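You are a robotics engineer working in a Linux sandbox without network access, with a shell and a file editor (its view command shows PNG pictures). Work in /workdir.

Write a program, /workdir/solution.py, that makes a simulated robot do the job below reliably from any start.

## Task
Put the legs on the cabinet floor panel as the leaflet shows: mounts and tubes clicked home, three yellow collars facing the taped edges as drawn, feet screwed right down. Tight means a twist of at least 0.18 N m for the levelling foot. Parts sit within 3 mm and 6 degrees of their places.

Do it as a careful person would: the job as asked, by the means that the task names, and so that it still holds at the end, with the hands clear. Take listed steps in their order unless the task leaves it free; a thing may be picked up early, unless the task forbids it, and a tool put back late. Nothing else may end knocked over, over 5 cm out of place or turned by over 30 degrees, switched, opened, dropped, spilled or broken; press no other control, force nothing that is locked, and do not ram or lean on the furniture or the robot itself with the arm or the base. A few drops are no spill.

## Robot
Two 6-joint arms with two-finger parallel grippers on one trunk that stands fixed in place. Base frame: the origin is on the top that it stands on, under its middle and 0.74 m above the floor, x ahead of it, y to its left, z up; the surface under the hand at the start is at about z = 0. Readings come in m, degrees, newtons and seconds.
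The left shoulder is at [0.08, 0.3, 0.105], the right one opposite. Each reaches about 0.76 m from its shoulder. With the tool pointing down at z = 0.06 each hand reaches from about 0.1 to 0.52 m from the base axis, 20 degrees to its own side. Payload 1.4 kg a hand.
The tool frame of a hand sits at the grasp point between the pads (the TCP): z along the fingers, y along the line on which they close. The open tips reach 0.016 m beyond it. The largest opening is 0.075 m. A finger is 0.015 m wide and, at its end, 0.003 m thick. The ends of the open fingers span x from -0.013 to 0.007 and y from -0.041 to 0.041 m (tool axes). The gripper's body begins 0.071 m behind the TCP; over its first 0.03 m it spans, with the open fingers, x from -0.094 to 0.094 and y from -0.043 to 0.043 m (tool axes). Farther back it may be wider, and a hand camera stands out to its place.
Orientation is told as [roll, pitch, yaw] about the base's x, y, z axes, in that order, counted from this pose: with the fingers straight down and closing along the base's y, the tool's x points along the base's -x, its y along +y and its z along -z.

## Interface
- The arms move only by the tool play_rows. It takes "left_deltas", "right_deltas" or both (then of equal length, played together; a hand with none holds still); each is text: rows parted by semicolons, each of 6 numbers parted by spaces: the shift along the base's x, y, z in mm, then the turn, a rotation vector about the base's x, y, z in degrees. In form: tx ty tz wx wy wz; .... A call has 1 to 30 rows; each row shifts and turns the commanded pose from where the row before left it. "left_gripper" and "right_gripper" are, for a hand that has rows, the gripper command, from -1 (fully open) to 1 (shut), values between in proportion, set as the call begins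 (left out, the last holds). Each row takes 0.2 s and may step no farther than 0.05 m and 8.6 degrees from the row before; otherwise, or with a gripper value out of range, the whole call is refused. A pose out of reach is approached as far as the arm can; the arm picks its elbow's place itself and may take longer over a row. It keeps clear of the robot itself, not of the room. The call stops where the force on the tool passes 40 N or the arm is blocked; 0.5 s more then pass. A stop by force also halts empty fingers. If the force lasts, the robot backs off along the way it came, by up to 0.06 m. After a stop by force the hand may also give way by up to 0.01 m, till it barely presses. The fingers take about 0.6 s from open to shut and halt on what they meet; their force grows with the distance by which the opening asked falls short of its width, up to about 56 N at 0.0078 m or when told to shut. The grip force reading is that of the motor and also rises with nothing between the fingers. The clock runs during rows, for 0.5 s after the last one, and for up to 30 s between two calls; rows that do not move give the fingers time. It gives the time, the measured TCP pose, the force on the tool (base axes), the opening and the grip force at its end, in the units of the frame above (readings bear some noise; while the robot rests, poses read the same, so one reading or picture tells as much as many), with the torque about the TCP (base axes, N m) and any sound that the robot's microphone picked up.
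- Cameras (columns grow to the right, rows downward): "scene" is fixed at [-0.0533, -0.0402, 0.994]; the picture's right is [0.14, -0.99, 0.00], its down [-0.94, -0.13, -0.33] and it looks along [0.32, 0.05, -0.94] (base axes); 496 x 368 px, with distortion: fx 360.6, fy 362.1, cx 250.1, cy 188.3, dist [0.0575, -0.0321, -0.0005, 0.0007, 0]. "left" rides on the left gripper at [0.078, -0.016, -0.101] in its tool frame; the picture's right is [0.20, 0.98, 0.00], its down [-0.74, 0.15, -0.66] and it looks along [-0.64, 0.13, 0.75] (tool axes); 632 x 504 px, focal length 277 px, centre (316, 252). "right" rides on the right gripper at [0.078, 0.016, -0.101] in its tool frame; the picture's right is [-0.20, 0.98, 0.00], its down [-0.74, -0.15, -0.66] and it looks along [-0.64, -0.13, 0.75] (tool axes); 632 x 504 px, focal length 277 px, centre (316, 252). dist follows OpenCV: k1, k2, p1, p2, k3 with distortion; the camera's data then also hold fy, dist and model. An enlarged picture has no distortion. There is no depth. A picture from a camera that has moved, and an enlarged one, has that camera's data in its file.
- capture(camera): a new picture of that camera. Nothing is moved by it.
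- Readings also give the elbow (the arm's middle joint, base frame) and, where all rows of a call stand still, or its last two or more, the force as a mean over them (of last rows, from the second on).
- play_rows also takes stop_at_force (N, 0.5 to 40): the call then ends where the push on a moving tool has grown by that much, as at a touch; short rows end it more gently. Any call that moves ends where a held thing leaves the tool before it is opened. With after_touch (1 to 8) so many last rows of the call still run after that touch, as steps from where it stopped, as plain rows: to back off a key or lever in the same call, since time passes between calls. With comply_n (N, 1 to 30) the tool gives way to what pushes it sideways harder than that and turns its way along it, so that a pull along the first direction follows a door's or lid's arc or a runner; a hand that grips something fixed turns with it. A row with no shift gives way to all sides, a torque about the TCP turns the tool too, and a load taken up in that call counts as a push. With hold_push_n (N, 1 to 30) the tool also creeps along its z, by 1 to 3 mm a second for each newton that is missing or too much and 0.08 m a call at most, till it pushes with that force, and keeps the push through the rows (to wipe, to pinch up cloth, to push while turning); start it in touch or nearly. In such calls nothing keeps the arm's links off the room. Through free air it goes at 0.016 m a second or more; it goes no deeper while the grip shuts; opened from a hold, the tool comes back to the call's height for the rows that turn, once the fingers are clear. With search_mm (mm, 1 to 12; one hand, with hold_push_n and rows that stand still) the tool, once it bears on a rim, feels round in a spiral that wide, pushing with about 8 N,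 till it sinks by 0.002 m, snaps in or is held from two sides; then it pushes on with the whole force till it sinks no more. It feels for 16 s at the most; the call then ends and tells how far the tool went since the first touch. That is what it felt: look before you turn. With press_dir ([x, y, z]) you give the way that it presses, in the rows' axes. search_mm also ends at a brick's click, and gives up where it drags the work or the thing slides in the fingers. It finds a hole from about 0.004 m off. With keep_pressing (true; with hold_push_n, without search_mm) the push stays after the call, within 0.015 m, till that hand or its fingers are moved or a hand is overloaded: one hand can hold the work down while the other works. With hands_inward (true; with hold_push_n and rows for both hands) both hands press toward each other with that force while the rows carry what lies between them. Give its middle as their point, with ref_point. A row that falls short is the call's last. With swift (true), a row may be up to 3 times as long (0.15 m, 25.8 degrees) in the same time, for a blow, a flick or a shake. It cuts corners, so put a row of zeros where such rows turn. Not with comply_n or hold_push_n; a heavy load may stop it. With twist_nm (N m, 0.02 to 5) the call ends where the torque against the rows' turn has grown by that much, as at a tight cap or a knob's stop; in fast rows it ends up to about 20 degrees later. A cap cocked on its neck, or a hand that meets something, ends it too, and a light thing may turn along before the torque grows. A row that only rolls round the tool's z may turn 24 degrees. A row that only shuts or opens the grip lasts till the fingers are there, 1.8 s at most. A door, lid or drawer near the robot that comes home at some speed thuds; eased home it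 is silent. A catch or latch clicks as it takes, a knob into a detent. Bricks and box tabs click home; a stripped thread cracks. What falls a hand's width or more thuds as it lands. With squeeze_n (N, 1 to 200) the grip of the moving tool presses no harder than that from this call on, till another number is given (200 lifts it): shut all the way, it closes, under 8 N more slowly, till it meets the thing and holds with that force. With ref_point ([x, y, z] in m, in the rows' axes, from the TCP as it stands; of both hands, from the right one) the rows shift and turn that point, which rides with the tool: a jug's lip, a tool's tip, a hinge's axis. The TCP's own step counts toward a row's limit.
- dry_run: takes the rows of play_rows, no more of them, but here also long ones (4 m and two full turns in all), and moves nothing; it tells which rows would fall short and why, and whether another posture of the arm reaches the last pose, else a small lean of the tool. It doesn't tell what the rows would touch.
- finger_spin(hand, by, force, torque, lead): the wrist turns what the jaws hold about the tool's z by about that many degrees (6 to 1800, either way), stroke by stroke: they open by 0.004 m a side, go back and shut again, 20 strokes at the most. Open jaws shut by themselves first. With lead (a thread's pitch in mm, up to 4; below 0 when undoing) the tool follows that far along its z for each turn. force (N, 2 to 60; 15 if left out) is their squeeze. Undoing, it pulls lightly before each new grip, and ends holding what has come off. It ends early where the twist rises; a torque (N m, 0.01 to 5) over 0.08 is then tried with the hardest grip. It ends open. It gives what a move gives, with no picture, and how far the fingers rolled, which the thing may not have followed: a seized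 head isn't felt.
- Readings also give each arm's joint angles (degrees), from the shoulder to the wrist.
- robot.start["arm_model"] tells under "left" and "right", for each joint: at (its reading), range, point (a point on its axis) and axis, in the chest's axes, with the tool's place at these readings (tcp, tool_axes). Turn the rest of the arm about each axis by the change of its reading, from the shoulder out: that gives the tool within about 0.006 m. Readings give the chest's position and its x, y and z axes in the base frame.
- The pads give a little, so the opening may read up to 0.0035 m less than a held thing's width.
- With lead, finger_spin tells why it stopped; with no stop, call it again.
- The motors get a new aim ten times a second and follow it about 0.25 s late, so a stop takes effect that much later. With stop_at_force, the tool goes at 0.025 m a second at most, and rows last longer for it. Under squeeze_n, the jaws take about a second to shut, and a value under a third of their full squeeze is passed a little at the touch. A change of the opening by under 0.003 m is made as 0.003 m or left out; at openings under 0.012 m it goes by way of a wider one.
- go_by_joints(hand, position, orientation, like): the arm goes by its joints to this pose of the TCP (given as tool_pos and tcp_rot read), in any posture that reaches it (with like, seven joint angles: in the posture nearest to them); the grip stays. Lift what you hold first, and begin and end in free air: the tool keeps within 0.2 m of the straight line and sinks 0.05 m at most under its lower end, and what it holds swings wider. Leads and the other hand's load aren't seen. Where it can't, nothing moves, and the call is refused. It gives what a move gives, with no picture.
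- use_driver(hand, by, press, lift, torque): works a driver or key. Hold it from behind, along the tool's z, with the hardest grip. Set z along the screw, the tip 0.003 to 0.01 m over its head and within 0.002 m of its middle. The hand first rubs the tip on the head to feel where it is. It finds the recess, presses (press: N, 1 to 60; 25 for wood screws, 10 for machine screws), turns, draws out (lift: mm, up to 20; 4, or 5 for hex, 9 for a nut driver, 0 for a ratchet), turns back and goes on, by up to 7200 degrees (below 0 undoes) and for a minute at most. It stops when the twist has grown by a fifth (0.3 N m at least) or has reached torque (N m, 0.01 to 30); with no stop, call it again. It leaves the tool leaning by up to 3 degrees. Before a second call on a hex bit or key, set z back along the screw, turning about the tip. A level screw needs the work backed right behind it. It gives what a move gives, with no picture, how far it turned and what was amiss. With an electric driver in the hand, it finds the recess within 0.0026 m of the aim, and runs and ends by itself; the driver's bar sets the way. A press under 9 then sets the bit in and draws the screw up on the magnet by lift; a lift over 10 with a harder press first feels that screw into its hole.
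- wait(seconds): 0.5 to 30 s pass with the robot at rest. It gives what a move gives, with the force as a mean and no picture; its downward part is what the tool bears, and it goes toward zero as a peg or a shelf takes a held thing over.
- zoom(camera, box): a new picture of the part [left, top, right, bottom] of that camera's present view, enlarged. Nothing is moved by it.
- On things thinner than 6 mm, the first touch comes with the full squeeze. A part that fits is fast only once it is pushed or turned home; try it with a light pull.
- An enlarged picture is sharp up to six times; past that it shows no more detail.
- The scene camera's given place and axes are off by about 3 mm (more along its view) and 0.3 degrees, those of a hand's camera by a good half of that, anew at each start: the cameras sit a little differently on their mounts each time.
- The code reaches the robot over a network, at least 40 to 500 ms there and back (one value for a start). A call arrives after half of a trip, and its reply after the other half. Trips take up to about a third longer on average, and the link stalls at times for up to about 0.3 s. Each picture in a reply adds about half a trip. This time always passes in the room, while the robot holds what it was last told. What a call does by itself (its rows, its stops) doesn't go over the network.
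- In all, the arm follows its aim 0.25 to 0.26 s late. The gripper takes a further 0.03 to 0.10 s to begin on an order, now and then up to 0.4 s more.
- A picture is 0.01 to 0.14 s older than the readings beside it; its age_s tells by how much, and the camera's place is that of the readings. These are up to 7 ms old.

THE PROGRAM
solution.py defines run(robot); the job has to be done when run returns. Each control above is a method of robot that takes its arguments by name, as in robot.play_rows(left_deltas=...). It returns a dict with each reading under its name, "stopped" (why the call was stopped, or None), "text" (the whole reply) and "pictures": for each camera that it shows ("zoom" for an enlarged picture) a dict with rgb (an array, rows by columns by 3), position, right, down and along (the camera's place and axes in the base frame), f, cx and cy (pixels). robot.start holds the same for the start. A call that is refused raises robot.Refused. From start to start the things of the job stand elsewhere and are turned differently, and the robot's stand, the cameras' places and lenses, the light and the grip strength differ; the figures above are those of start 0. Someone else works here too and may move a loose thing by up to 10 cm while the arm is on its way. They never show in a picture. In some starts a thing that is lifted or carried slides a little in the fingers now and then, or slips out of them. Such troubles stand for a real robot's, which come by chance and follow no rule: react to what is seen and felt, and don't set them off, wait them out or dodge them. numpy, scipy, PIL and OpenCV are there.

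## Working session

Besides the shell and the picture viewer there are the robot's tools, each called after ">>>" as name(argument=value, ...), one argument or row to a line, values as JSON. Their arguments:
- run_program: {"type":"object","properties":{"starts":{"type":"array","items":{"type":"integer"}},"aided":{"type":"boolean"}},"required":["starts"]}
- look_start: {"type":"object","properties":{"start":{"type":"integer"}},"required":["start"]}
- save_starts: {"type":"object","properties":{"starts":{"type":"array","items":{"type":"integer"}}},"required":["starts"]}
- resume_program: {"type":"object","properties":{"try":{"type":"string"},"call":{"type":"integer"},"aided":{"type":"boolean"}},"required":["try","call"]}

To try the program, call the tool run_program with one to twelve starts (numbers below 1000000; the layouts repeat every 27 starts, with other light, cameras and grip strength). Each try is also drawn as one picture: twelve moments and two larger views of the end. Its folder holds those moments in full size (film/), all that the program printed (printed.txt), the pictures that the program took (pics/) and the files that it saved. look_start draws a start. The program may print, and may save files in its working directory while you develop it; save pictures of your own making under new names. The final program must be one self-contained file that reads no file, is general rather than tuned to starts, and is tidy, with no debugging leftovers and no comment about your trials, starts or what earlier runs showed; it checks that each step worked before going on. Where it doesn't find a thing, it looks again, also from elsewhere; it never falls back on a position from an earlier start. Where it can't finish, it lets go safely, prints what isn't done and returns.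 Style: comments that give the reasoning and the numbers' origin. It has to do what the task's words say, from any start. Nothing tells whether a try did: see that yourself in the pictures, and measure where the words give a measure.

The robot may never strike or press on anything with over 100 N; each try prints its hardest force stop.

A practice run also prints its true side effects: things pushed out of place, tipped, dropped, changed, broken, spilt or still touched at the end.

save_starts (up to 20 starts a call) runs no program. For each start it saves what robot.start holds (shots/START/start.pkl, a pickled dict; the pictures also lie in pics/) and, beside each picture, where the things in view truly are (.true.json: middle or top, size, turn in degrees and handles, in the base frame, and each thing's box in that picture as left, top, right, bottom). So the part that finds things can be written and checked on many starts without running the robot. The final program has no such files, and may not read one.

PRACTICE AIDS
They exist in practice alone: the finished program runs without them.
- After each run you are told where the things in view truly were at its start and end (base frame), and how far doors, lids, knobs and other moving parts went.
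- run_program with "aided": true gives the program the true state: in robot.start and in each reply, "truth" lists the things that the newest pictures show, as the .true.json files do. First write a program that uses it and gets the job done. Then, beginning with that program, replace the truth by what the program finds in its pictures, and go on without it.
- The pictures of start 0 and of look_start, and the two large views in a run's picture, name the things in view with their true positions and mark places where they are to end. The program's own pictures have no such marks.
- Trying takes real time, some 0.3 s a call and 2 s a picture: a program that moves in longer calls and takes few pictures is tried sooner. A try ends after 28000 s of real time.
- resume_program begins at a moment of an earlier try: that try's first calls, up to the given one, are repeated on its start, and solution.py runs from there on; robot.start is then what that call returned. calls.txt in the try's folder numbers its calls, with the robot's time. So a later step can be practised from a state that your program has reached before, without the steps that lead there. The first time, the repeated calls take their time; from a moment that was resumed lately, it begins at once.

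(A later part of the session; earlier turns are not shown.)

>>> run_program(
  starts=[189,192,194,196,199,201,203,205,207,212],
  aided=false,
)

```text
start 189: the program ran to its end; ended at 1901 s after 1116 calls; force stops 0; side effects: none; picture: runs/066_start189/film.png
truly, at the start (base frame, m): cabinet floor panel middle [0.29, 0.059, 0.009], turned -91.0 degrees; plinth collar middle [0.395, 0.244, 0.012], turned -62.0 degrees; plinth collar middle [0.449, 0.342, 0.012], turned -95.0 degrees; plinth collar middle [0.487, 0.123, 0.012], turned -31.0 degrees; leg mount middle [0.197, 0.241, 0.018], turned -85.0 degrees; leg tube middle [0.374, -0.122, 0.052], turned -87.0 degrees; levelling foot middle [0.104, -0.063, 0.021], turned -75.0 degrees; leg mount middle [0.163, 0.356, 0.018], turned -104.0 degrees; leg tube middle [0.382, -0.211, 0.052], turned -77.0 degrees; levelling foot middle [0.182, -0.191, 0.021], turned -87.0 degrees; leg mount middle [0.292, 0.246, 0.018], turned -81.0 degrees; leg tube middle [0.502, -0.155, 0.052], turned -104.0 degrees; levelling foot middle [0.278, -0.144, 0.021], turned -61.0 degrees; leg mount middle [0.286, 0.344, 0.018], turned -104.0 degrees; leg tube middle [0.485, -0.247, 0.052], turned -69.0 degrees; levelling foot middle [0.297, -0.257, 0.021], turned -83.0 degrees
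truly, at the end (base frame, m): cabinet floor panel middle [0.289, 0.059, 0.009], turned -91.0 degrees; plinth collar middle [0.194, -0.031, 0.096], turned -91.0 degrees; plinth collar middle [0.198, 0.152, 0.096], turned -91.0 degrees; plinth collar middle [0.377, -0.04, 0.096], turned -1.0 degrees; leg mount middle [0.201, -0.032, 0.027], turned 179.0 degrees; leg tube middle [0.38, 0.15, 0.074], turned -40.0 degrees; levelling foot middle [0.204, 0.152, 0.121], turned 5.0 degrees; leg mount middle [0.204, 0.152, 0.027], turned -91.0 degrees; leg tube middle [0.201, -0.032, 0.074], turned -30.0 degrees; levelling foot middle [0.377, -0.034, 0.121], turned 171.0 degrees; leg mount middle [0.377, -0.034, 0.027], turned 179.0 degrees; leg tube middle [0.204, 0.152, 0.074], turned -49.0 degrees; levelling foot middle [0.38, 0.15, 0.121], turned 7.0 degrees; leg mount middle [0.38, 0.15, 0.027], turned -92.0 degrees; leg tube middle [0.377, -0.034, 0.074], turned -40.0 degrees; levelling foot middle [0.201, -0.032, 0.121], turned -98.0 degrees
Looking again: a foot isn't where it was.
Done: four legs are clicked home, with their collars and tight feet.

start 192: the program ran to its end; ended at 1811 s after 1108 calls; force stops 0; side effects: none; picture: runs/066_start192/film.png
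truly, at the start (base frame, m): cabinet floor panel middle [0.35, 0.036, 0.009], turned -88.0 degrees; plinth collar middle [0.412, 0.243, 0.012], turned -76.0 degrees; plinth collar middle [0.437, 0.351, 0.012], turned -120.0 degrees; plinth collar middle [0.492, 0.231, 0.012], turned 3.0 degrees; leg mount middle [0.123, 0.195, 0.018], turned -97.0 degrees; leg tube middle [0.383, -0.159, 0.052], turned -81.0 degrees; levelling foot middle [0.122, -0.12, 0.021], turned -70.0 degrees; leg mount middle [0.21, 0.281, 0.018], turned -106.0 degrees; leg tube middle [0.393, -0.256, 0.052], turned -94.0 degrees; levelling foot middle [0.206, -0.229, 0.021], turned -105.0 degrees; leg mount middle [0.311, 0.243, 0.018], turned -82.0 degrees; leg tube middle [0.469, -0.145, 0.052], turned -106.0 degrees; levelling foot middle [0.306, -0.164, 0.021], turned -90.0 degrees; leg mount middle [0.319, 0.326, 0.018], turned -83.0 degrees; leg tube middle [0.497, -0.229, 0.052], turned -75.0 degrees; levelling foot middle [0.305, -0.257, 0.021], turned -87.0 degrees
truly, at the end (base frame, m): cabinet floor panel middle [0.351, 0.037, 0.009], turned -88.0 degrees; plinth collar middle [0.254, 0.125, 0.096], turned -88.0 degrees; plinth collar middle [0.26, -0.059, 0.096], turned -87.0 degrees; plinth collar middle [0.443, -0.058, 0.096], turned 2.0 degrees; leg mount middle [0.26, 0.125, 0.027], turned -88.0 degrees; leg tube middle [0.436, 0.132, 0.074], turned -77.0 degrees; levelling foot middle [0.26, 0.125, 0.121], turned -32.0 degrees; leg mount middle [0.436, 0.132, 0.027], turned 92.0 degrees; leg tube middle [0.267, -0.059, 0.074], turned -49.0 degrees; levelling foot middle [0.443, -0.052, 0.121], turned -71.0 degrees; leg mount middle [0.443, -0.052, 0.027], turned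 -88.0 degrees; leg tube middle [0.443, -0.052, 0.074], turned -91.0 degrees; levelling foot middle [0.436, 0.132, 0.121], turned -89.0 degrees; leg mount middle [0.267, -0.059, 0.027], turned -177.0 degrees; leg tube middle [0.26, 0.125, 0.074], turned -25.0 degrees; levelling foot middle [0.267, -0.059, 0.121], turned -105.0 degrees
Looking again: a mount isn't where it was.
Done: four legs are clicked home, with their collars and tight feet.

start 194: the program ran to its end; ended at 2115 s after 1029 calls; force stops 0; side effects: none; picture: runs/066_start194/film.png
truly, at the start (base frame, m): cabinet floor panel middle [0.328, 0.134, 0.009], turned -87.0 degrees; plinth collar middle [0.396, 0.338, 0.012], turned -83.0 degrees; plinth collar middle [0.404, 0.451, 0.012], turned -116.0 degrees; plinth collar middle [0.486, 0.338, 0.012], turned -31.0 degrees; leg mount middle [0.179, 0.347, 0.018], turned -104.0 degrees; leg tube middle [0.389, -0.049, 0.052], turned -94.0 degrees; levelling foot middle [0.13, -0.02, 0.021], turned -111.0 degrees; leg tube middle [0.389, -0.128, 0.052], turned -87.0 degrees; levelling foot middle [0.209, -0.168, 0.021], turned -94.0 degrees; leg mount middle [0.287, 0.355, 0.018], turned -100.0 degrees; leg tube middle [0.459, -0.062, 0.052], turned -90.0 degrees; levelling foot middle [0.291, -0.055, 0.021], turned -86.0 degrees; leg mount middle [0.321, 0.448, 0.018], turned -88.0 degrees; leg tube middle [0.454, -0.126, 0.052], turned -102.0 degrees; levelling foot middle [0.288, -0.137, 0.021], turned -83.0 degrees; black hob breaker middle [0.345, -0.314, 0.037], turned -90.0 degrees
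truly, at the end (base frame, m): cabinet floor panel middle [0.328, 0.135, 0.009], turned -87.0 degrees; plinth collar middle [0.239, 0.039, 0.096], turned -87.0 degrees; plinth collar middle [0.421, 0.041, 0.096], turned 3.0 degrees; plinth collar middle [0.23, 0.223, 0.096], turned -89.0 degrees; leg mount middle [0.237, 0.223, 0.027], turned -177.0 degrees; leg tube middle [0.237, 0.223, 0.074], turned -67.0 degrees; levelling foot middle [0.237, 0.223, 0.121], turned -61.0 degrees; leg mount middle [0.412, 0.232, 0.027], turned -178.0 degrees; leg tube middle [0.421, 0.048, 0.074], turned -70.0 degrees; levelling foot middle [0.421, 0.048, 0.121], turned -57.0 degrees; leg mount middle [0.245, 0.039, 0.027], turned -177.0 degrees; leg tube middle [0.412, 0.232, 0.074], turned -56.0 degrees; levelling foot middle [0.245, 0.039, 0.121], turned -102.0 degrees; leg mount middle [0.421, 0.048, 0.027], turned -177.0 degrees; leg tube middle [0.245, 0.039, 0.074], turned -95.0 degrees; levelling foot middle [0.412, 0.232, 0.121], turned -20.0 degrees
Looking again: a collar isn't where it was.
Done: four legs are clicked home, with their collars and tight feet.

start 196: the program ran to its end; ended at 1657 s after 1048 calls; force stops 0; side effects: none; picture: runs/066_start196/film.png
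truly, at the start (base frame, m): cabinet floor panel middle [0.292, 0.152, 0.009], turned -88.0 degrees; plinth collar middle [0.374, 0.333, 0.012], turned -89.0 degrees; plinth collar middle [0.458, 0.426, 0.012], turned -86.0 degrees; plinth collar middle [0.499, 0.355, 0.012], turned 23.0 degrees; leg mount middle [0.202, 0.34, 0.018], turned -72.0 degrees; leg tube middle [0.476, 0.053, 0.052], turned -86.0 degrees; levelling foot middle [0.104, 0.009, 0.021], turned -88.0 degrees; leg mount middle [0.177, 0.439, 0.018], turned -94.0 degrees; leg tube middle [0.396, -0.117, 0.052], turned -86.0 degrees; levelling foot middle [0.106, -0.088, 0.021], turned -67.0 degrees; leg mount middle [0.3, 0.335, 0.018], turned -95.0 degrees; leg tube middle [0.474, -0.032, 0.052], turned -71.0 degrees; levelling foot middle [0.252, -0.048, 0.021], turned -98.0 degrees; leg mount middle [0.277, 0.449, 0.018], turned -87.0 degrees; leg tube middle [0.485, -0.147, 0.052], turned -101.0 degrees; levelling foot middle [0.307, -0.155, 0.021], turned -95.0 degrees
truly, at the end (base frame, m): cabinet floor panel middle [0.292, 0.152, 0.009], turned -88.0 degrees; plinth collar middle [0.202, 0.057, 0.096], turned -88.0 degrees; plinth collar middle [0.196, 0.241, 0.096], turned -89.0 degrees; plinth collar middle [0.384, 0.057, 0.096], turned 2.0 degrees; leg mount middle [0.208, 0.057, 0.027], turned -179.0 degrees; leg tube middle [0.202, 0.241, 0.074], turned -54.0 degrees; levelling foot middle [0.208, 0.057, 0.121], turned -93.0 degrees; leg mount middle [0.378, 0.247, 0.027], turned -179.0 degrees; leg tube middle [0.208, 0.057, 0.074], turned -42.0 degrees; levelling foot middle [0.202, 0.241, 0.121], turned -1.0 degrees; leg mount middle [0.202, 0.241, 0.027], turned -88.0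 degrees; leg tube middle [0.378, 0.247, 0.074], turned -56.0 degrees; levelling foot middle [0.378, 0.247, 0.121], turned -65.0 degrees; leg mount middle [0.384, 0.063, 0.027], turned -178.0 degrees; leg tube middle [0.384, 0.063, 0.074], turned -67.0 degrees; levelling foot middle [0.384, 0.063, 0.121], turned -69.0 degrees
Done: four legs are clicked home, with their collars and tight feet.

start 199: the program ran to its end; ended at 1920 s after 1092 calls; force stops 0; side effects: none; picture: runs/066_start199/film.png
truly, at the start (base frame, m): cabinet floor panel middle [0.336, 0.05, 0.009], turned -95.0 degrees; plinth collar middle [0.418, 0.248, 0.012], turned -93.0 degrees; plinth collar middle [0.42, 0.323, 0.012], turned -128.0 degrees; plinth collar middle [0.492, 0.264, 0.012], turned -4.0 degrees; leg mount middle [0.173, 0.256, 0.018], turned -93.0 degrees; leg tube middle [0.383, -0.158, 0.052], turned -99.0 degrees; levelling foot middle [0.11, -0.122, 0.021], turned -73.0 degrees; leg mount middle [0.158, 0.337, 0.018], turned -91.0 degrees; leg tube middle [0.376, -0.251, 0.052], turned -90.0 degrees; levelling foot middle [0.205, -0.179, 0.021], turned -77.0 degrees; leg mount middle [0.292, 0.251, 0.018], turned -96.0 degrees; leg tube middle [0.495, -0.144, 0.052], turned -75.0 degrees; levelling foot middle [0.291, -0.151, 0.021], turned -97.0 degrees; leg mount middle [0.281, 0.333, 0.018], turned -101.0 degrees; leg tube middle [0.491, -0.236, 0.052], turned -68.0 degrees; levelling foot middle [0.257, -0.262, 0.021], turned -90.0 degrees
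truly, at the end (base frame, m): cabinet floor panel middle [0.336, 0.051, 0.009], turned -95.0 degrees; plinth collar middle [0.235, -0.032, 0.096], turned -95.0 degrees; plinth collar middle [0.251, 0.152, 0.096], turned -95.0 degrees; plinth collar middle [0.415, -0.055, 0.096], turned -5.0 degrees; leg mount middle [0.241, -0.033, 0.027], turned 175.0 degrees; leg tube middle [0.432, 0.135, 0.074], turned -16.0 degrees; levelling foot middle [0.257, 0.15, 0.121], turned -17.0 degrees; leg mount middle [0.416, -0.048, 0.027], turned -95.0 degrees; levelling foot middle [0.432, 0.135, 0.121], turned -24.0 degrees; leg mount middle [0.257, 0.15, 0.027], turned -95.0 degrees; leg tube middle [0.257, 0.15, 0.074], turned -30.0 degrees; levelling foot middle [0.241, -0.033, 0.121], turned -63.0 degrees; leg mount middle [0.432, 0.135, 0.027], turned -95.0 degrees; leg tube middle [0.416, -0.048, 0.074], turned -45.0 degrees; levelling foot middle [0.416, -0.048, 0.121], turned -40.0 degrees; rail end stop middle [0.235, -0.324, 0.019], turned -90.0 degrees
Done: four legs are clicked home, with their collars and tight feet.

start 201: the program ran to its end; ended at 3293 s after 1932 calls; force stops 0; side effects: none; picture: runs/066_start201/film.png
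truly, at the start (base frame, m): cabinet floor panel middle [0.302, 0.138, 0.009], turned -92.0 degrees; plinth collar middle [0.489, 0.236, 0.012], turned -93.0 degrees; plinth collar middle [0.392, 0.32, 0.012], turned -124.0 degrees; plinth collar middle [0.431, 0.429, 0.012], turned 32.0 degrees; leg mount middle [0.194, 0.351, 0.018], turned -99.0 degrees; leg tube middle [0.37, -0.047, 0.052], turned -93.0 degrees; levelling foot middle [0.217, -0.046, 0.021], turned -95.0 degrees; leg tube middle [0.377, -0.149, 0.052], turned -106.0 degrees; levelling foot middle [0.166, -0.126, 0.021], turned -78.0 degrees; leg mount middle [0.297, 0.35, 0.018], turned -112.0 degrees; leg tube middle [0.494, -0.058, 0.052], turned -104.0 degrees; levelling foot middle [0.295, -0.046, 0.021], turned -97.0 degrees; leg mount middle [0.32, 0.453, 0.018], turned -100.0 degrees; leg tube middle [0.478, -0.169, 0.052], turned -72.0 degrees; levelling foot middle [0.282, -0.148, 0.021], turned -65.0 degrees; black hob breaker middle [0.345, -0.314, 0.037], turned -90.0 degrees
truly, at the end (base frame, m): cabinet floor panel middle [0.302, 0.139, 0.009], turned -92.0 degrees; plinth collar middle [0.388, 0.037, 0.096], turned -2.0 degrees; plinth collar middle [0.211, 0.234, 0.096], turned -92.0 degrees; plinth collar middle [0.206, 0.051, 0.096], turned -93.0 degrees; leg mount middle [0.394, 0.228, 0.027], turned 179.0 degrees; leg tube middle [0.218, 0.234, 0.074], turned -55.0 degrees; levelling foot middle [0.212, 0.05, 0.121], turned -122.0 degrees; leg mount middle [0.218, 0.234, 0.027], turned -91.0 degrees; leg tube middle [0.394, 0.228, 0.074], turned -80.0 degrees; levelling foot middle [0.394, 0.228, 0.121], turned -19.0 degrees; leg mount middle [0.212, 0.05, 0.027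], turned 179.0 degrees; leg tube middle [0.388, 0.044, 0.074], turned -92.0 degrees; levelling foot middle [0.388, 0.044, 0.121], turned 170.0 degrees; leg mount middle [0.388, 0.044, 0.027], turned 88.0 degrees; leg tube middle [0.212, 0.05, 0.074], turned -22.0 degrees; levelling foot middle [0.218, 0.234, 0.121], turned -178.0 degrees
Looking again: a foot isn't where it was.
Done: four legs are clicked home, with their collars and tight feet.

start 203: the program ran to its end; ended at 1950 s after 1147 calls; force stops 0; side effects: none; picture: runs/066_start203/film.png
truly, at the start (base frame, m): cabinet floor panel middle [0.356, 0.054, 0.009], turned -93.0 degrees; plinth collar middle [0.419, 0.237, 0.012], turned -57.0 degrees; plinth collar middle [0.4, 0.355, 0.012], turned -84.0 degrees; plinth collar middle [0.497, 0.241, 0.012], turned -1.0 degrees; leg mount middle [0.151, 0.188, 0.018], turned -73.0 degrees; leg tube middle [0.372, -0.145, 0.052], turned -89.0 degrees; levelling foot middle [0.092, -0.094, 0.021], turned -71.0 degrees; leg mount middle [0.165, 0.286, 0.018], turned -80.0 degrees; leg tube middle [0.382, -0.24, 0.052], turned -98.0 degrees; levelling foot middle [0.201, -0.225, 0.021], turned -55.0 degrees; leg mount middle [0.263, 0.247, 0.018], turned -82.0 degrees; leg tube middle [0.432, -0.129, 0.052], turned -96.0 degrees; levelling foot middle [0.306, -0.147, 0.021], turned -95.0 degrees; leg mount middle [0.312, 0.352, 0.018], turned -78.0 degrees; leg tube middle [0.465, -0.246, 0.052], turned -67.0 degrees; levelling foot middle [0.306, -0.237, 0.021], turned -98.0 degrees
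truly, at the end (base frame, m): cabinet floor panel middle [0.355, 0.055, 0.009], turned -92.0 degrees; plinth collar middle [0.258, -0.033, 0.096], turned -92.0 degrees; plinth collar middle [0.439, -0.047, 0.096], turned -3.0 degrees; plinth collar middle [0.266, 0.151, 0.096], turned -94.0 degrees; leg mount middle [0.264, -0.034, 0.027], turned -93.0 degrees; leg tube middle [0.448, 0.143, 0.074], turned 8.0 degrees; levelling foot middle [0.271, 0.151, 0.121], turned -7.0 degrees; leg mount middle [0.271, 0.151, 0.027], turned -93.0 degrees; leg tube middle [0.44, -0.041, 0.074], turned -72.0 degrees; levelling foot middle [0.264, -0.034, 0.121], turned -9.0 degrees; leg mount middle [0.448, 0.143, 0.027], turned -92.0 degrees; leg tube middle [0.271, 0.151, 0.074], turned -58.0 degrees; levelling foot middle [0.448, 0.143, 0.121], turned -93.0 degrees; leg mount middle [0.44, -0.041, 0.027], turned 87.0 degrees; leg tube middle [0.264, -0.034, 0.074], turned -25.0 degrees; levelling foot middle [0.44, -0.041, 0.121], turned -46.0 degrees
Looking again: a collar isn't where it was.
Done: four legs are clicked home, with their collars and tight feet.

start 205: the program ran to its end; ended at 1801 s after 1097 calls; force stops 0; side effects: none; picture: runs/066_start205/film.png
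truly, at the start (base frame, m): cabinet floor panel middle [0.273, 0.045, 0.009], turned -95.0 degrees; plinth collar middle [0.469, 0.148, 0.012], turned -102.0 degrees; plinth collar middle [0.38, 0.241, 0.012], turned -93.0 degrees; plinth collar middle [0.517, 0.271, 0.012], turned -6.0 degrees; leg mount middle [0.19, 0.255, 0.018], turned -91.0 degrees; leg tube middle [0.499, -0.041, 0.052], turned -113.0 degrees; levelling foot middle [0.227, -0.152, 0.021], turned -90.0 degrees; leg mount middle [0.162, 0.344, 0.018], turned -93.0 degrees; leg tube middle [0.382, -0.216, 0.052], turned -83.0 degrees; levelling foot middle [0.229, -0.273, 0.021], turned -92.0 degrees; leg mount middle [0.291, 0.248, 0.018], turned -77.0 degrees; leg tube middle [0.478, -0.146, 0.052], turned -93.0 degrees; levelling foot middle [0.325, -0.144, 0.021], turned -98.0 degrees; leg mount middle [0.248, 0.347, 0.018], turned -67.0 degrees; leg tube middle [0.464, -0.253, 0.052], turned -126.0 degrees; levelling foot middle [0.306, -0.25, 0.021], turned -73.0 degrees
truly, at the end (base frame, m): cabinet floor panel middle [0.273, 0.045, 0.009], turned -95.0 degrees; plinth collar middle [0.353, -0.06, 0.096], turned -5.0 degrees; plinth collar middle [0.172, -0.038, 0.096], turned -95.0 degrees; plinth collar middle [0.188, 0.144, 0.096], turned -93.0 degrees; leg mount middle [0.179, -0.039, 0.027], turned 175.0 degrees; leg tube middle [0.369, 0.129, 0.074], turned -93.0 degrees; levelling foot middle [0.369, 0.129, 0.121], turned -69.0 degrees; leg mount middle [0.194, 0.144, 0.027], turned -95.0 degrees; levelling foot middle [0.354, -0.054, 0.121], turned -113.0 degrees; leg mount middle [0.354, -0.054, 0.027], turned -95.0 degrees; levelling foot middle [0.194, 0.144, 0.121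], turned -92.0 degrees; leg mount middle [0.369, 0.129, 0.027], turned -95.0 degrees; leg tube middle [0.194, 0.144, 0.074], turned -58.0 degrees; levelling foot middle [0.179, -0.039, 0.121], turned -68.0 degrees; rail end stop middle [0.235, -0.324, 0.019], turned -90.0 degrees; rail end stop middle [0.235, -0.367, 0.019], turned -90.0 degrees
Done: four legs are clicked home, with their collars and tight feet.

start 207: the program ran to its end; ended at 2156 s after 1116 calls; force stops 0; side effects: none; picture: runs/066_start207/film.png
truly, at the start (base frame, m): cabinet floor panel middle [0.307, 0.043, 0.009], turned -97.0 degrees; plinth collar middle [0.403, 0.231, 0.012], turned -80.0 degrees; plinth collar middle [0.366, 0.325, 0.012], turned -83.0 degrees; plinth collar middle [0.45, 0.317, 0.012], turned -17.0 degrees; leg mount middle [0.105, 0.137, 0.018], turned -116.0 degrees; leg tube middle [0.38, -0.151, 0.052], turned -81.0 degrees; levelling foot middle [0.21, -0.155, 0.021], turned -85.0 degrees; leg mount middle [0.183, 0.342, 0.018], turned -63.0 degrees; leg tube middle [0.375, -0.215, 0.052], turned -90.0 degrees; levelling foot middle [0.216, -0.232, 0.021], turned -91.0 degrees; leg mount middle [0.32, 0.238, 0.018], turned -84.0 degrees; leg tube middle [0.447, -0.15, 0.052], turned -107.0 degrees; levelling foot middle [0.296, -0.153, 0.021], turned -90.0 degrees; leg mount middle [0.224, 0.245, 0.018], turned -89.0 degrees; leg tube middle [0.446, -0.282, 0.052], turned -94.0 degrees; levelling foot middle [0.309, -0.231, 0.021], turned -94.0 degrees
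truly, at the end (base frame, m): cabinet floor panel middle [0.307, 0.043, 0.009], turned -97.0 degrees; plinth collar middle [0.204, -0.038, 0.096], turned -96.0 degrees; plinth collar middle [0.225, 0.145, 0.096], turned -97.0 degrees; plinth collar middle [0.384, -0.065, 0.096], turned -7.0 degrees; leg mount middle [0.385, -0.059, 0.027], turned -97.0 degrees; leg tube middle [0.406, 0.124, 0.074], turned -13.0 degrees; levelling foot middle [0.232, 0.144, 0.121], turned -75.0 degrees; leg mount middle [0.232, 0.144, 0.027], turned -7.0 degrees; leg tube middle [0.232, 0.144, 0.074], turned -71.0 degrees; levelling foot middle [0.21, -0.039, 0.121], turned -27.0 degrees; leg mount middle [0.406, 0.124, 0.027], turned -97.0 degrees; leg tube middle [0.385, -0.059, 0.074], turned -93.0 degrees; levelling foot middle [0.406, 0.124, 0.121], turned -31.0 degrees; leg mount middle [0.21, -0.039, 0.027], turned 173.0 degrees; levelling foot middle [0.385, -0.059, 0.121], turned -66.0 degrees; purple oven breaker middle [0.345, -0.316, 0.037], turned -90.0 degrees
Done: four legs are clicked home, with their collars and tight feet.

start 212: the program ran to its end; ended at 1769 s after 1094 calls; force stops 0; side effects: none; picture: runs/066_start212/film.png
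truly, at the start (base frame, m): cabinet floor panel middle [0.349, 0.045, 0.009], turned -97.0 degrees; plinth collar middle [0.401, 0.234, 0.012], turned -82.0 degrees; plinth collar middle [0.467, 0.33, 0.012], turned -72.0 degrees; plinth collar middle [0.482, 0.258, 0.012], turned -15.0 degrees; leg mount middle [0.128, 0.215, 0.018], turned -95.0 degrees; leg tube middle [0.372, -0.14, 0.052], turned -90.0 degrees; levelling foot middle [0.137, -0.032, 0.021], turned -80.0 degrees; leg mount middle [0.212, 0.308, 0.018], turned -59.0 degrees; leg tube middle [0.383, -0.247, 0.052], turned -80.0 degrees; levelling foot middle [0.129, -0.175, 0.021], turned -108.0 degrees; leg mount middle [0.326, 0.242, 0.018], turned -82.0 degrees; leg tube middle [0.466, -0.149, 0.052], turned -97.0 degrees; levelling foot middle [0.261, -0.155, 0.021], turned -106.0 degrees; leg mount middle [0.315, 0.361, 0.018], turned -87.0 degrees; leg tube middle [0.527, -0.237, 0.052], turned -96.0 degrees; levelling foot middle [0.261, -0.254, 0.021], turned -78.0 degrees
truly, at the end (base frame, m): cabinet floor panel middle [0.349, 0.045, 0.009], turned -97.0 degrees; plinth collar middle [0.267, 0.148, 0.096], turned -97.0 degrees; plinth collar middle [0.245, -0.034, 0.096], turned -97.0 degrees; plinth collar middle [0.426, -0.064, 0.096], turned -7.0 degrees; leg mount middle [0.274, 0.147, 0.027], turned -97.0 degrees; leg tube middle [0.448, 0.126, 0.074], turned -62.0 degrees; levelling foot middle [0.274, 0.147, 0.121], turned -28.0 degrees; leg mount middle [0.448, 0.126, 0.027], turned -97.0 degrees; leg tube middle [0.251, -0.036, 0.074], turned -35.0 degrees; levelling foot middle [0.251, -0.036, 0.121], turned -86.0 degrees; leg mount middle [0.251, -0.036, 0.027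], turned 173.0 degrees; leg tube middle [0.426, -0.057, 0.074], turned -83.0 degrees; levelling foot middle [0.448, 0.126, 0.121], turned -90.0 degrees; leg mount middle [0.426, -0.057, 0.027], turned 84.0 degrees; leg tube middle [0.274, 0.147, 0.074], turned -36.0 degrees; levelling foot middle [0.426, -0.057, 0.121], turned -33.0 degrees
Done: four legs are clicked home, with their collars and tight feet.
```

View /workdir/runs/066_start201/film.png

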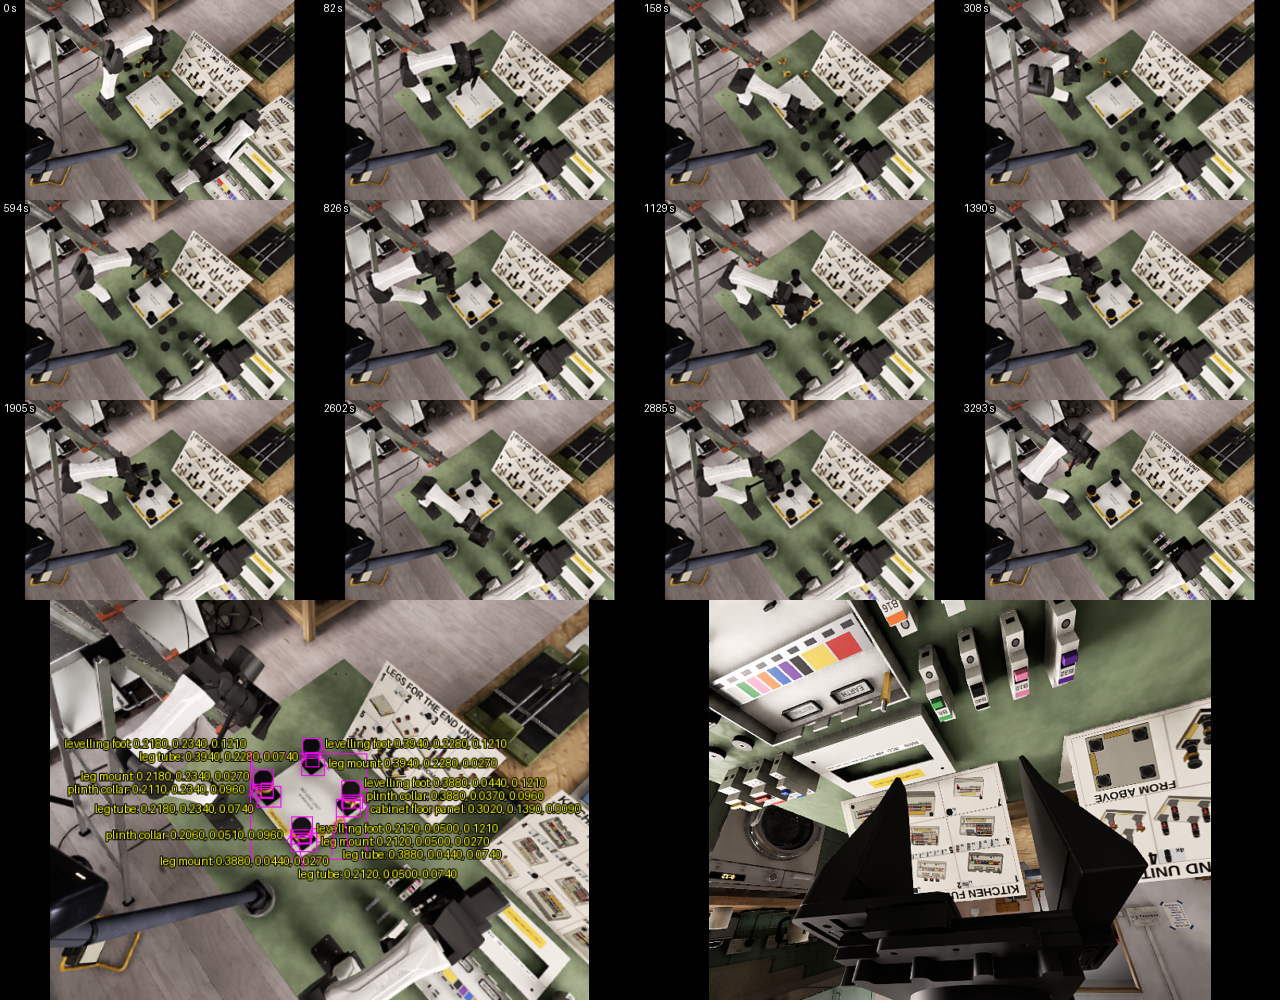

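```bash
cd /workdir && head -5 runs/066_start201/calls.txt | cut -c1-250; awk '{print $0}' runs/066_start201/calls.txt | grep -o -E "(play_rows|capture|zoom|finger_spin|wait|go_by_joints|dry_run)" | sort | uniq -c; grep -o -E "(play_rows|capture|zoom|finger_spin|wait|go_by_joints|dry_run)" runs/066_start196/calls.txt | sort | uniq -c; ls runs/066_start201/pics | wc -l; grep -n "^def \|^class \|    def " solution.py | sed -n 60,220p
```

```text
1 2.1 s play_rows
2 4.1 s play_rows
3 6.2 s play_rows
4 8.2 s play_rows
5 11.2 s play_rows
    219 capture
     64 dry_run
   1625 play_rows
     24 zoom
    115 capture
     38 dry_run
    880 play_rows
     15 zoom
492
479:    def along(image, offsets):
493:def edge_support(view, colour, pixels, normals, width):
500:def visible_outlines(view, pieces, pose, hidden):
514:def sweep_outline(outlines, pose, twists, width):
526:def fit_outline(views, pieces, pose, freedom, others=(), sweep=(), slack=0.00012):
537:    def outlines_at(where):
569:def best_of(fits, enough):
579:def freedom_about(pose, frame, shifts, turns):
590:def rounded_square(half, radius):
596:def ring_sector(start, end):
625:def hand_solids(gap):
649:def row_of(twist):
653:class Trouble(Exception):
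657:class Moved(Trouble):
661:class Link:
664:    def __init__(self, robot):
667:    def call(self, control, **arguments):
677:class Arm:
680:    def __init__(self, link, side, start):
693:    def note(self, reply):
708:    def posture(self):
712:    def play(self, twists, gap=None, **options):
733:    def grip(self, gap, squeeze=200):
736:    def twists_through(self, postures):
740:    def follow(self, postures, gap=None):
745:    def would_reach(self, pose, rise):
758:    def line(self, pose, step=0.012):
768:    def miss(self, pose):
773:    def settle(self, pose, tolerance=0.001, tries=4, off_centre=1.0):
788:    def shift(self, vector):
792:    def sink(self, most, lowest=0.0, drift=0.0):
808:    def bearing(self, q, point, force):
816:    def bear(self, point, force, gap=None):
822:    def strength(self, q, point, wanted):
833:    def press(self, point, done):
844:    def orbit(self, point, degrees, drop=0.0, **options):
854:    def azimuth(self, point):
857:    def own_clearance(self, q):
868:    def within_reach(self, pose, margin=4.0):
879:    def between(self, start, end):
887:    def look(self, points=None):
899:    def hand(self):
902:    def links(self):
933:def tipped(kind, tilt, spin):
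939:class Part:
940:    def __init__(self, kind, pose, lie=STANDING):
944:    def fallen(self):
947:    def pieces(self):
950:    def solids(self):
953:    def middle(self):
956:    def ground(self):
960:    def covers(self, point):
966:def resting(kind, ground, lie=STANDING):
970:def solids_of(parts):
974:def colour_masks(view):
990:def on_level(view, image, z):
1000:def mat_seen(views, z):
1006:def table_edge(views):
1012:def footprints(solids, border):
1021:def disc_mean(grid, inner, outer):
1028:def profile_match(grids, radii):
1035:def collar_match(grid, yaw):
1045:def fallen_match(grid, kind, lie, yaw):
1052:def likely_places(views, others, panel, fallen):
1055:    def laid(view, mask, z):
1086:def clearest(views, part, others, count):
1088:    def pixels(view):
1099:def fit_resting(views, part, others, spreads, turns=(0,), leaning=False):
1101:    def fit(spread, turn):
1114:def likeliest(views, rivals, others, least):
1135:def find_parts(views, wanted, panel, others, least, fallen):
1160:def lacking(wanted, parts):
1164:def panel_near(view, pieces, panel, reach):
1175:def is_gone(view, part, others):
1188:def loose_parts(views, wanted, panel, fitted, known, least):
1209:def clutter_heights(views, known):
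1258:def filled(box):
1267:def hand_points(arm, gap):
1273:def posts_of(part):
1285:def opening_for(part):
1289:def shortfall(have, want, unit):
1294:class Bench:
1297:    def __init__(self, panel):
1306:    def seat(self, kind, leg):
1310:    def height(self, kind, leg):
1314:    def pose_of(self, kind, leg):
1317:    def open_legs(self, kind):
1320:    def fitted_parts(self, but_leg=None):
1323:    def pieces(self):
1335:    def posts(self, but_part=None, but_leg=None):
1339:    def clearance(self, points, posts, floor_weight=1.0):
1349:    def side_room(self, arm, q, points):
1357:    def has_room(self, arm, q):
1360:    def roomy(self, arm, pose):
1365:    def stance_cost(self, arm, pose, rise, points, posts, push=0):
1390:    def regret(self, arm, pose):
1396:    def stances(self, arms, kind, pose, rise, posts, push=0):
1414:    def resting_places(self, part):
1426:    def resting_poses(self, part, lie):
1433:    def righting_move(self, arms, part):
1443:        def cost(pose, grip, turn):
1452:        def costs(upright, grip, side):
1475:    def next_move(self, arms, kind):
1480:    def fitting_move(self, arms, kind):
1489:        def move(take, put, part, goal, leg):
1517:    def route(self, arm, goal, points, posts, height):
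1519:        def column(pose, start, least):    # past its least height it ends where the elbow runs out of room
1550:def over_rib(kind, turn):
1555:def grasp_on(kind, turn, lean):
1564:def righting_grasp(kind, turn, height, lean):
1571:def grasp_costs(kind):
1587:def cheapest(take, put, kind):
1621:class Job:
1622:    def __init__(self, robot):
1636:    def way(self, arm, goal, gap):
1643:    def travel(self, arm, goal, gap=None):
1655:    def park(self, arm):
1660:    def take_turn(self, arm):
1665:    def gets_to(self, arm, pose, rise):
1675:    def visit(self, stations, most):
1684:    def over_panel(self, arm, back, aside, height, turn, lean):
1689:    def look(self, arm, points=None):
1694:    def find_panel(self):
1704:    def find_panel_again(self):
1715:    def calibrate(self, arm):
1721:        def add_shot(view, q, direction, reach):
1750:    def survey(self, views=()):
1768:    def sight_panel(self, arm, leg):
1782:    def sight_held(self, arm):
1790:        def fit(spread, sweep):
1805:    def sight_loose(self, arm, part):
1826:    def pick(self, arm, part, grasp):
1850:    def let_go(self, arm):
1854:    def set_down(self, arm, pose):
1867:    def insert(self, arm, leg, goal):
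1890:    def fit(self, arm, leg, goal):
1907:    def clicks_due(self):
1910:    def stance_at(self, kind, leg, swings=(0,)):
1928:    def sight_fitted(self, arm, kind, leg):
1950:    def reach_round(self, kind, leg, swings=(0,)):
1966:    def take_hold(self, arm, kind, leg, grasp, squeeze=200):
1977:    def grip_foot(self, arm, leg, grasp, turn):
1986:    def turn_foot(self, arm, leg, axis, degrees, **options):
1995:    def release_foot(self, arm):
1999:    def nearly_down(self, leg):
2003:    def stroke(self, arm, leg, axis, room):
2025:    def screw(self, leg):
2045:    def unscrew(self, leg):
2068:    def press_leg(self, leg):
2080:    def secure(self):
2089:    def collar_error(self, leg):
2096:        def effort(arm, side):
2112:    def align(self, leg):
2132:    def carry(self, kind):
2154:    def wanting(self):
2167:    def put_back(self, arm):
2179:    def free_hands(self):
2189:    def recover(self):
2198:    def prepare(self):
2216:    def work(self):
2243:    def finish(self):
```

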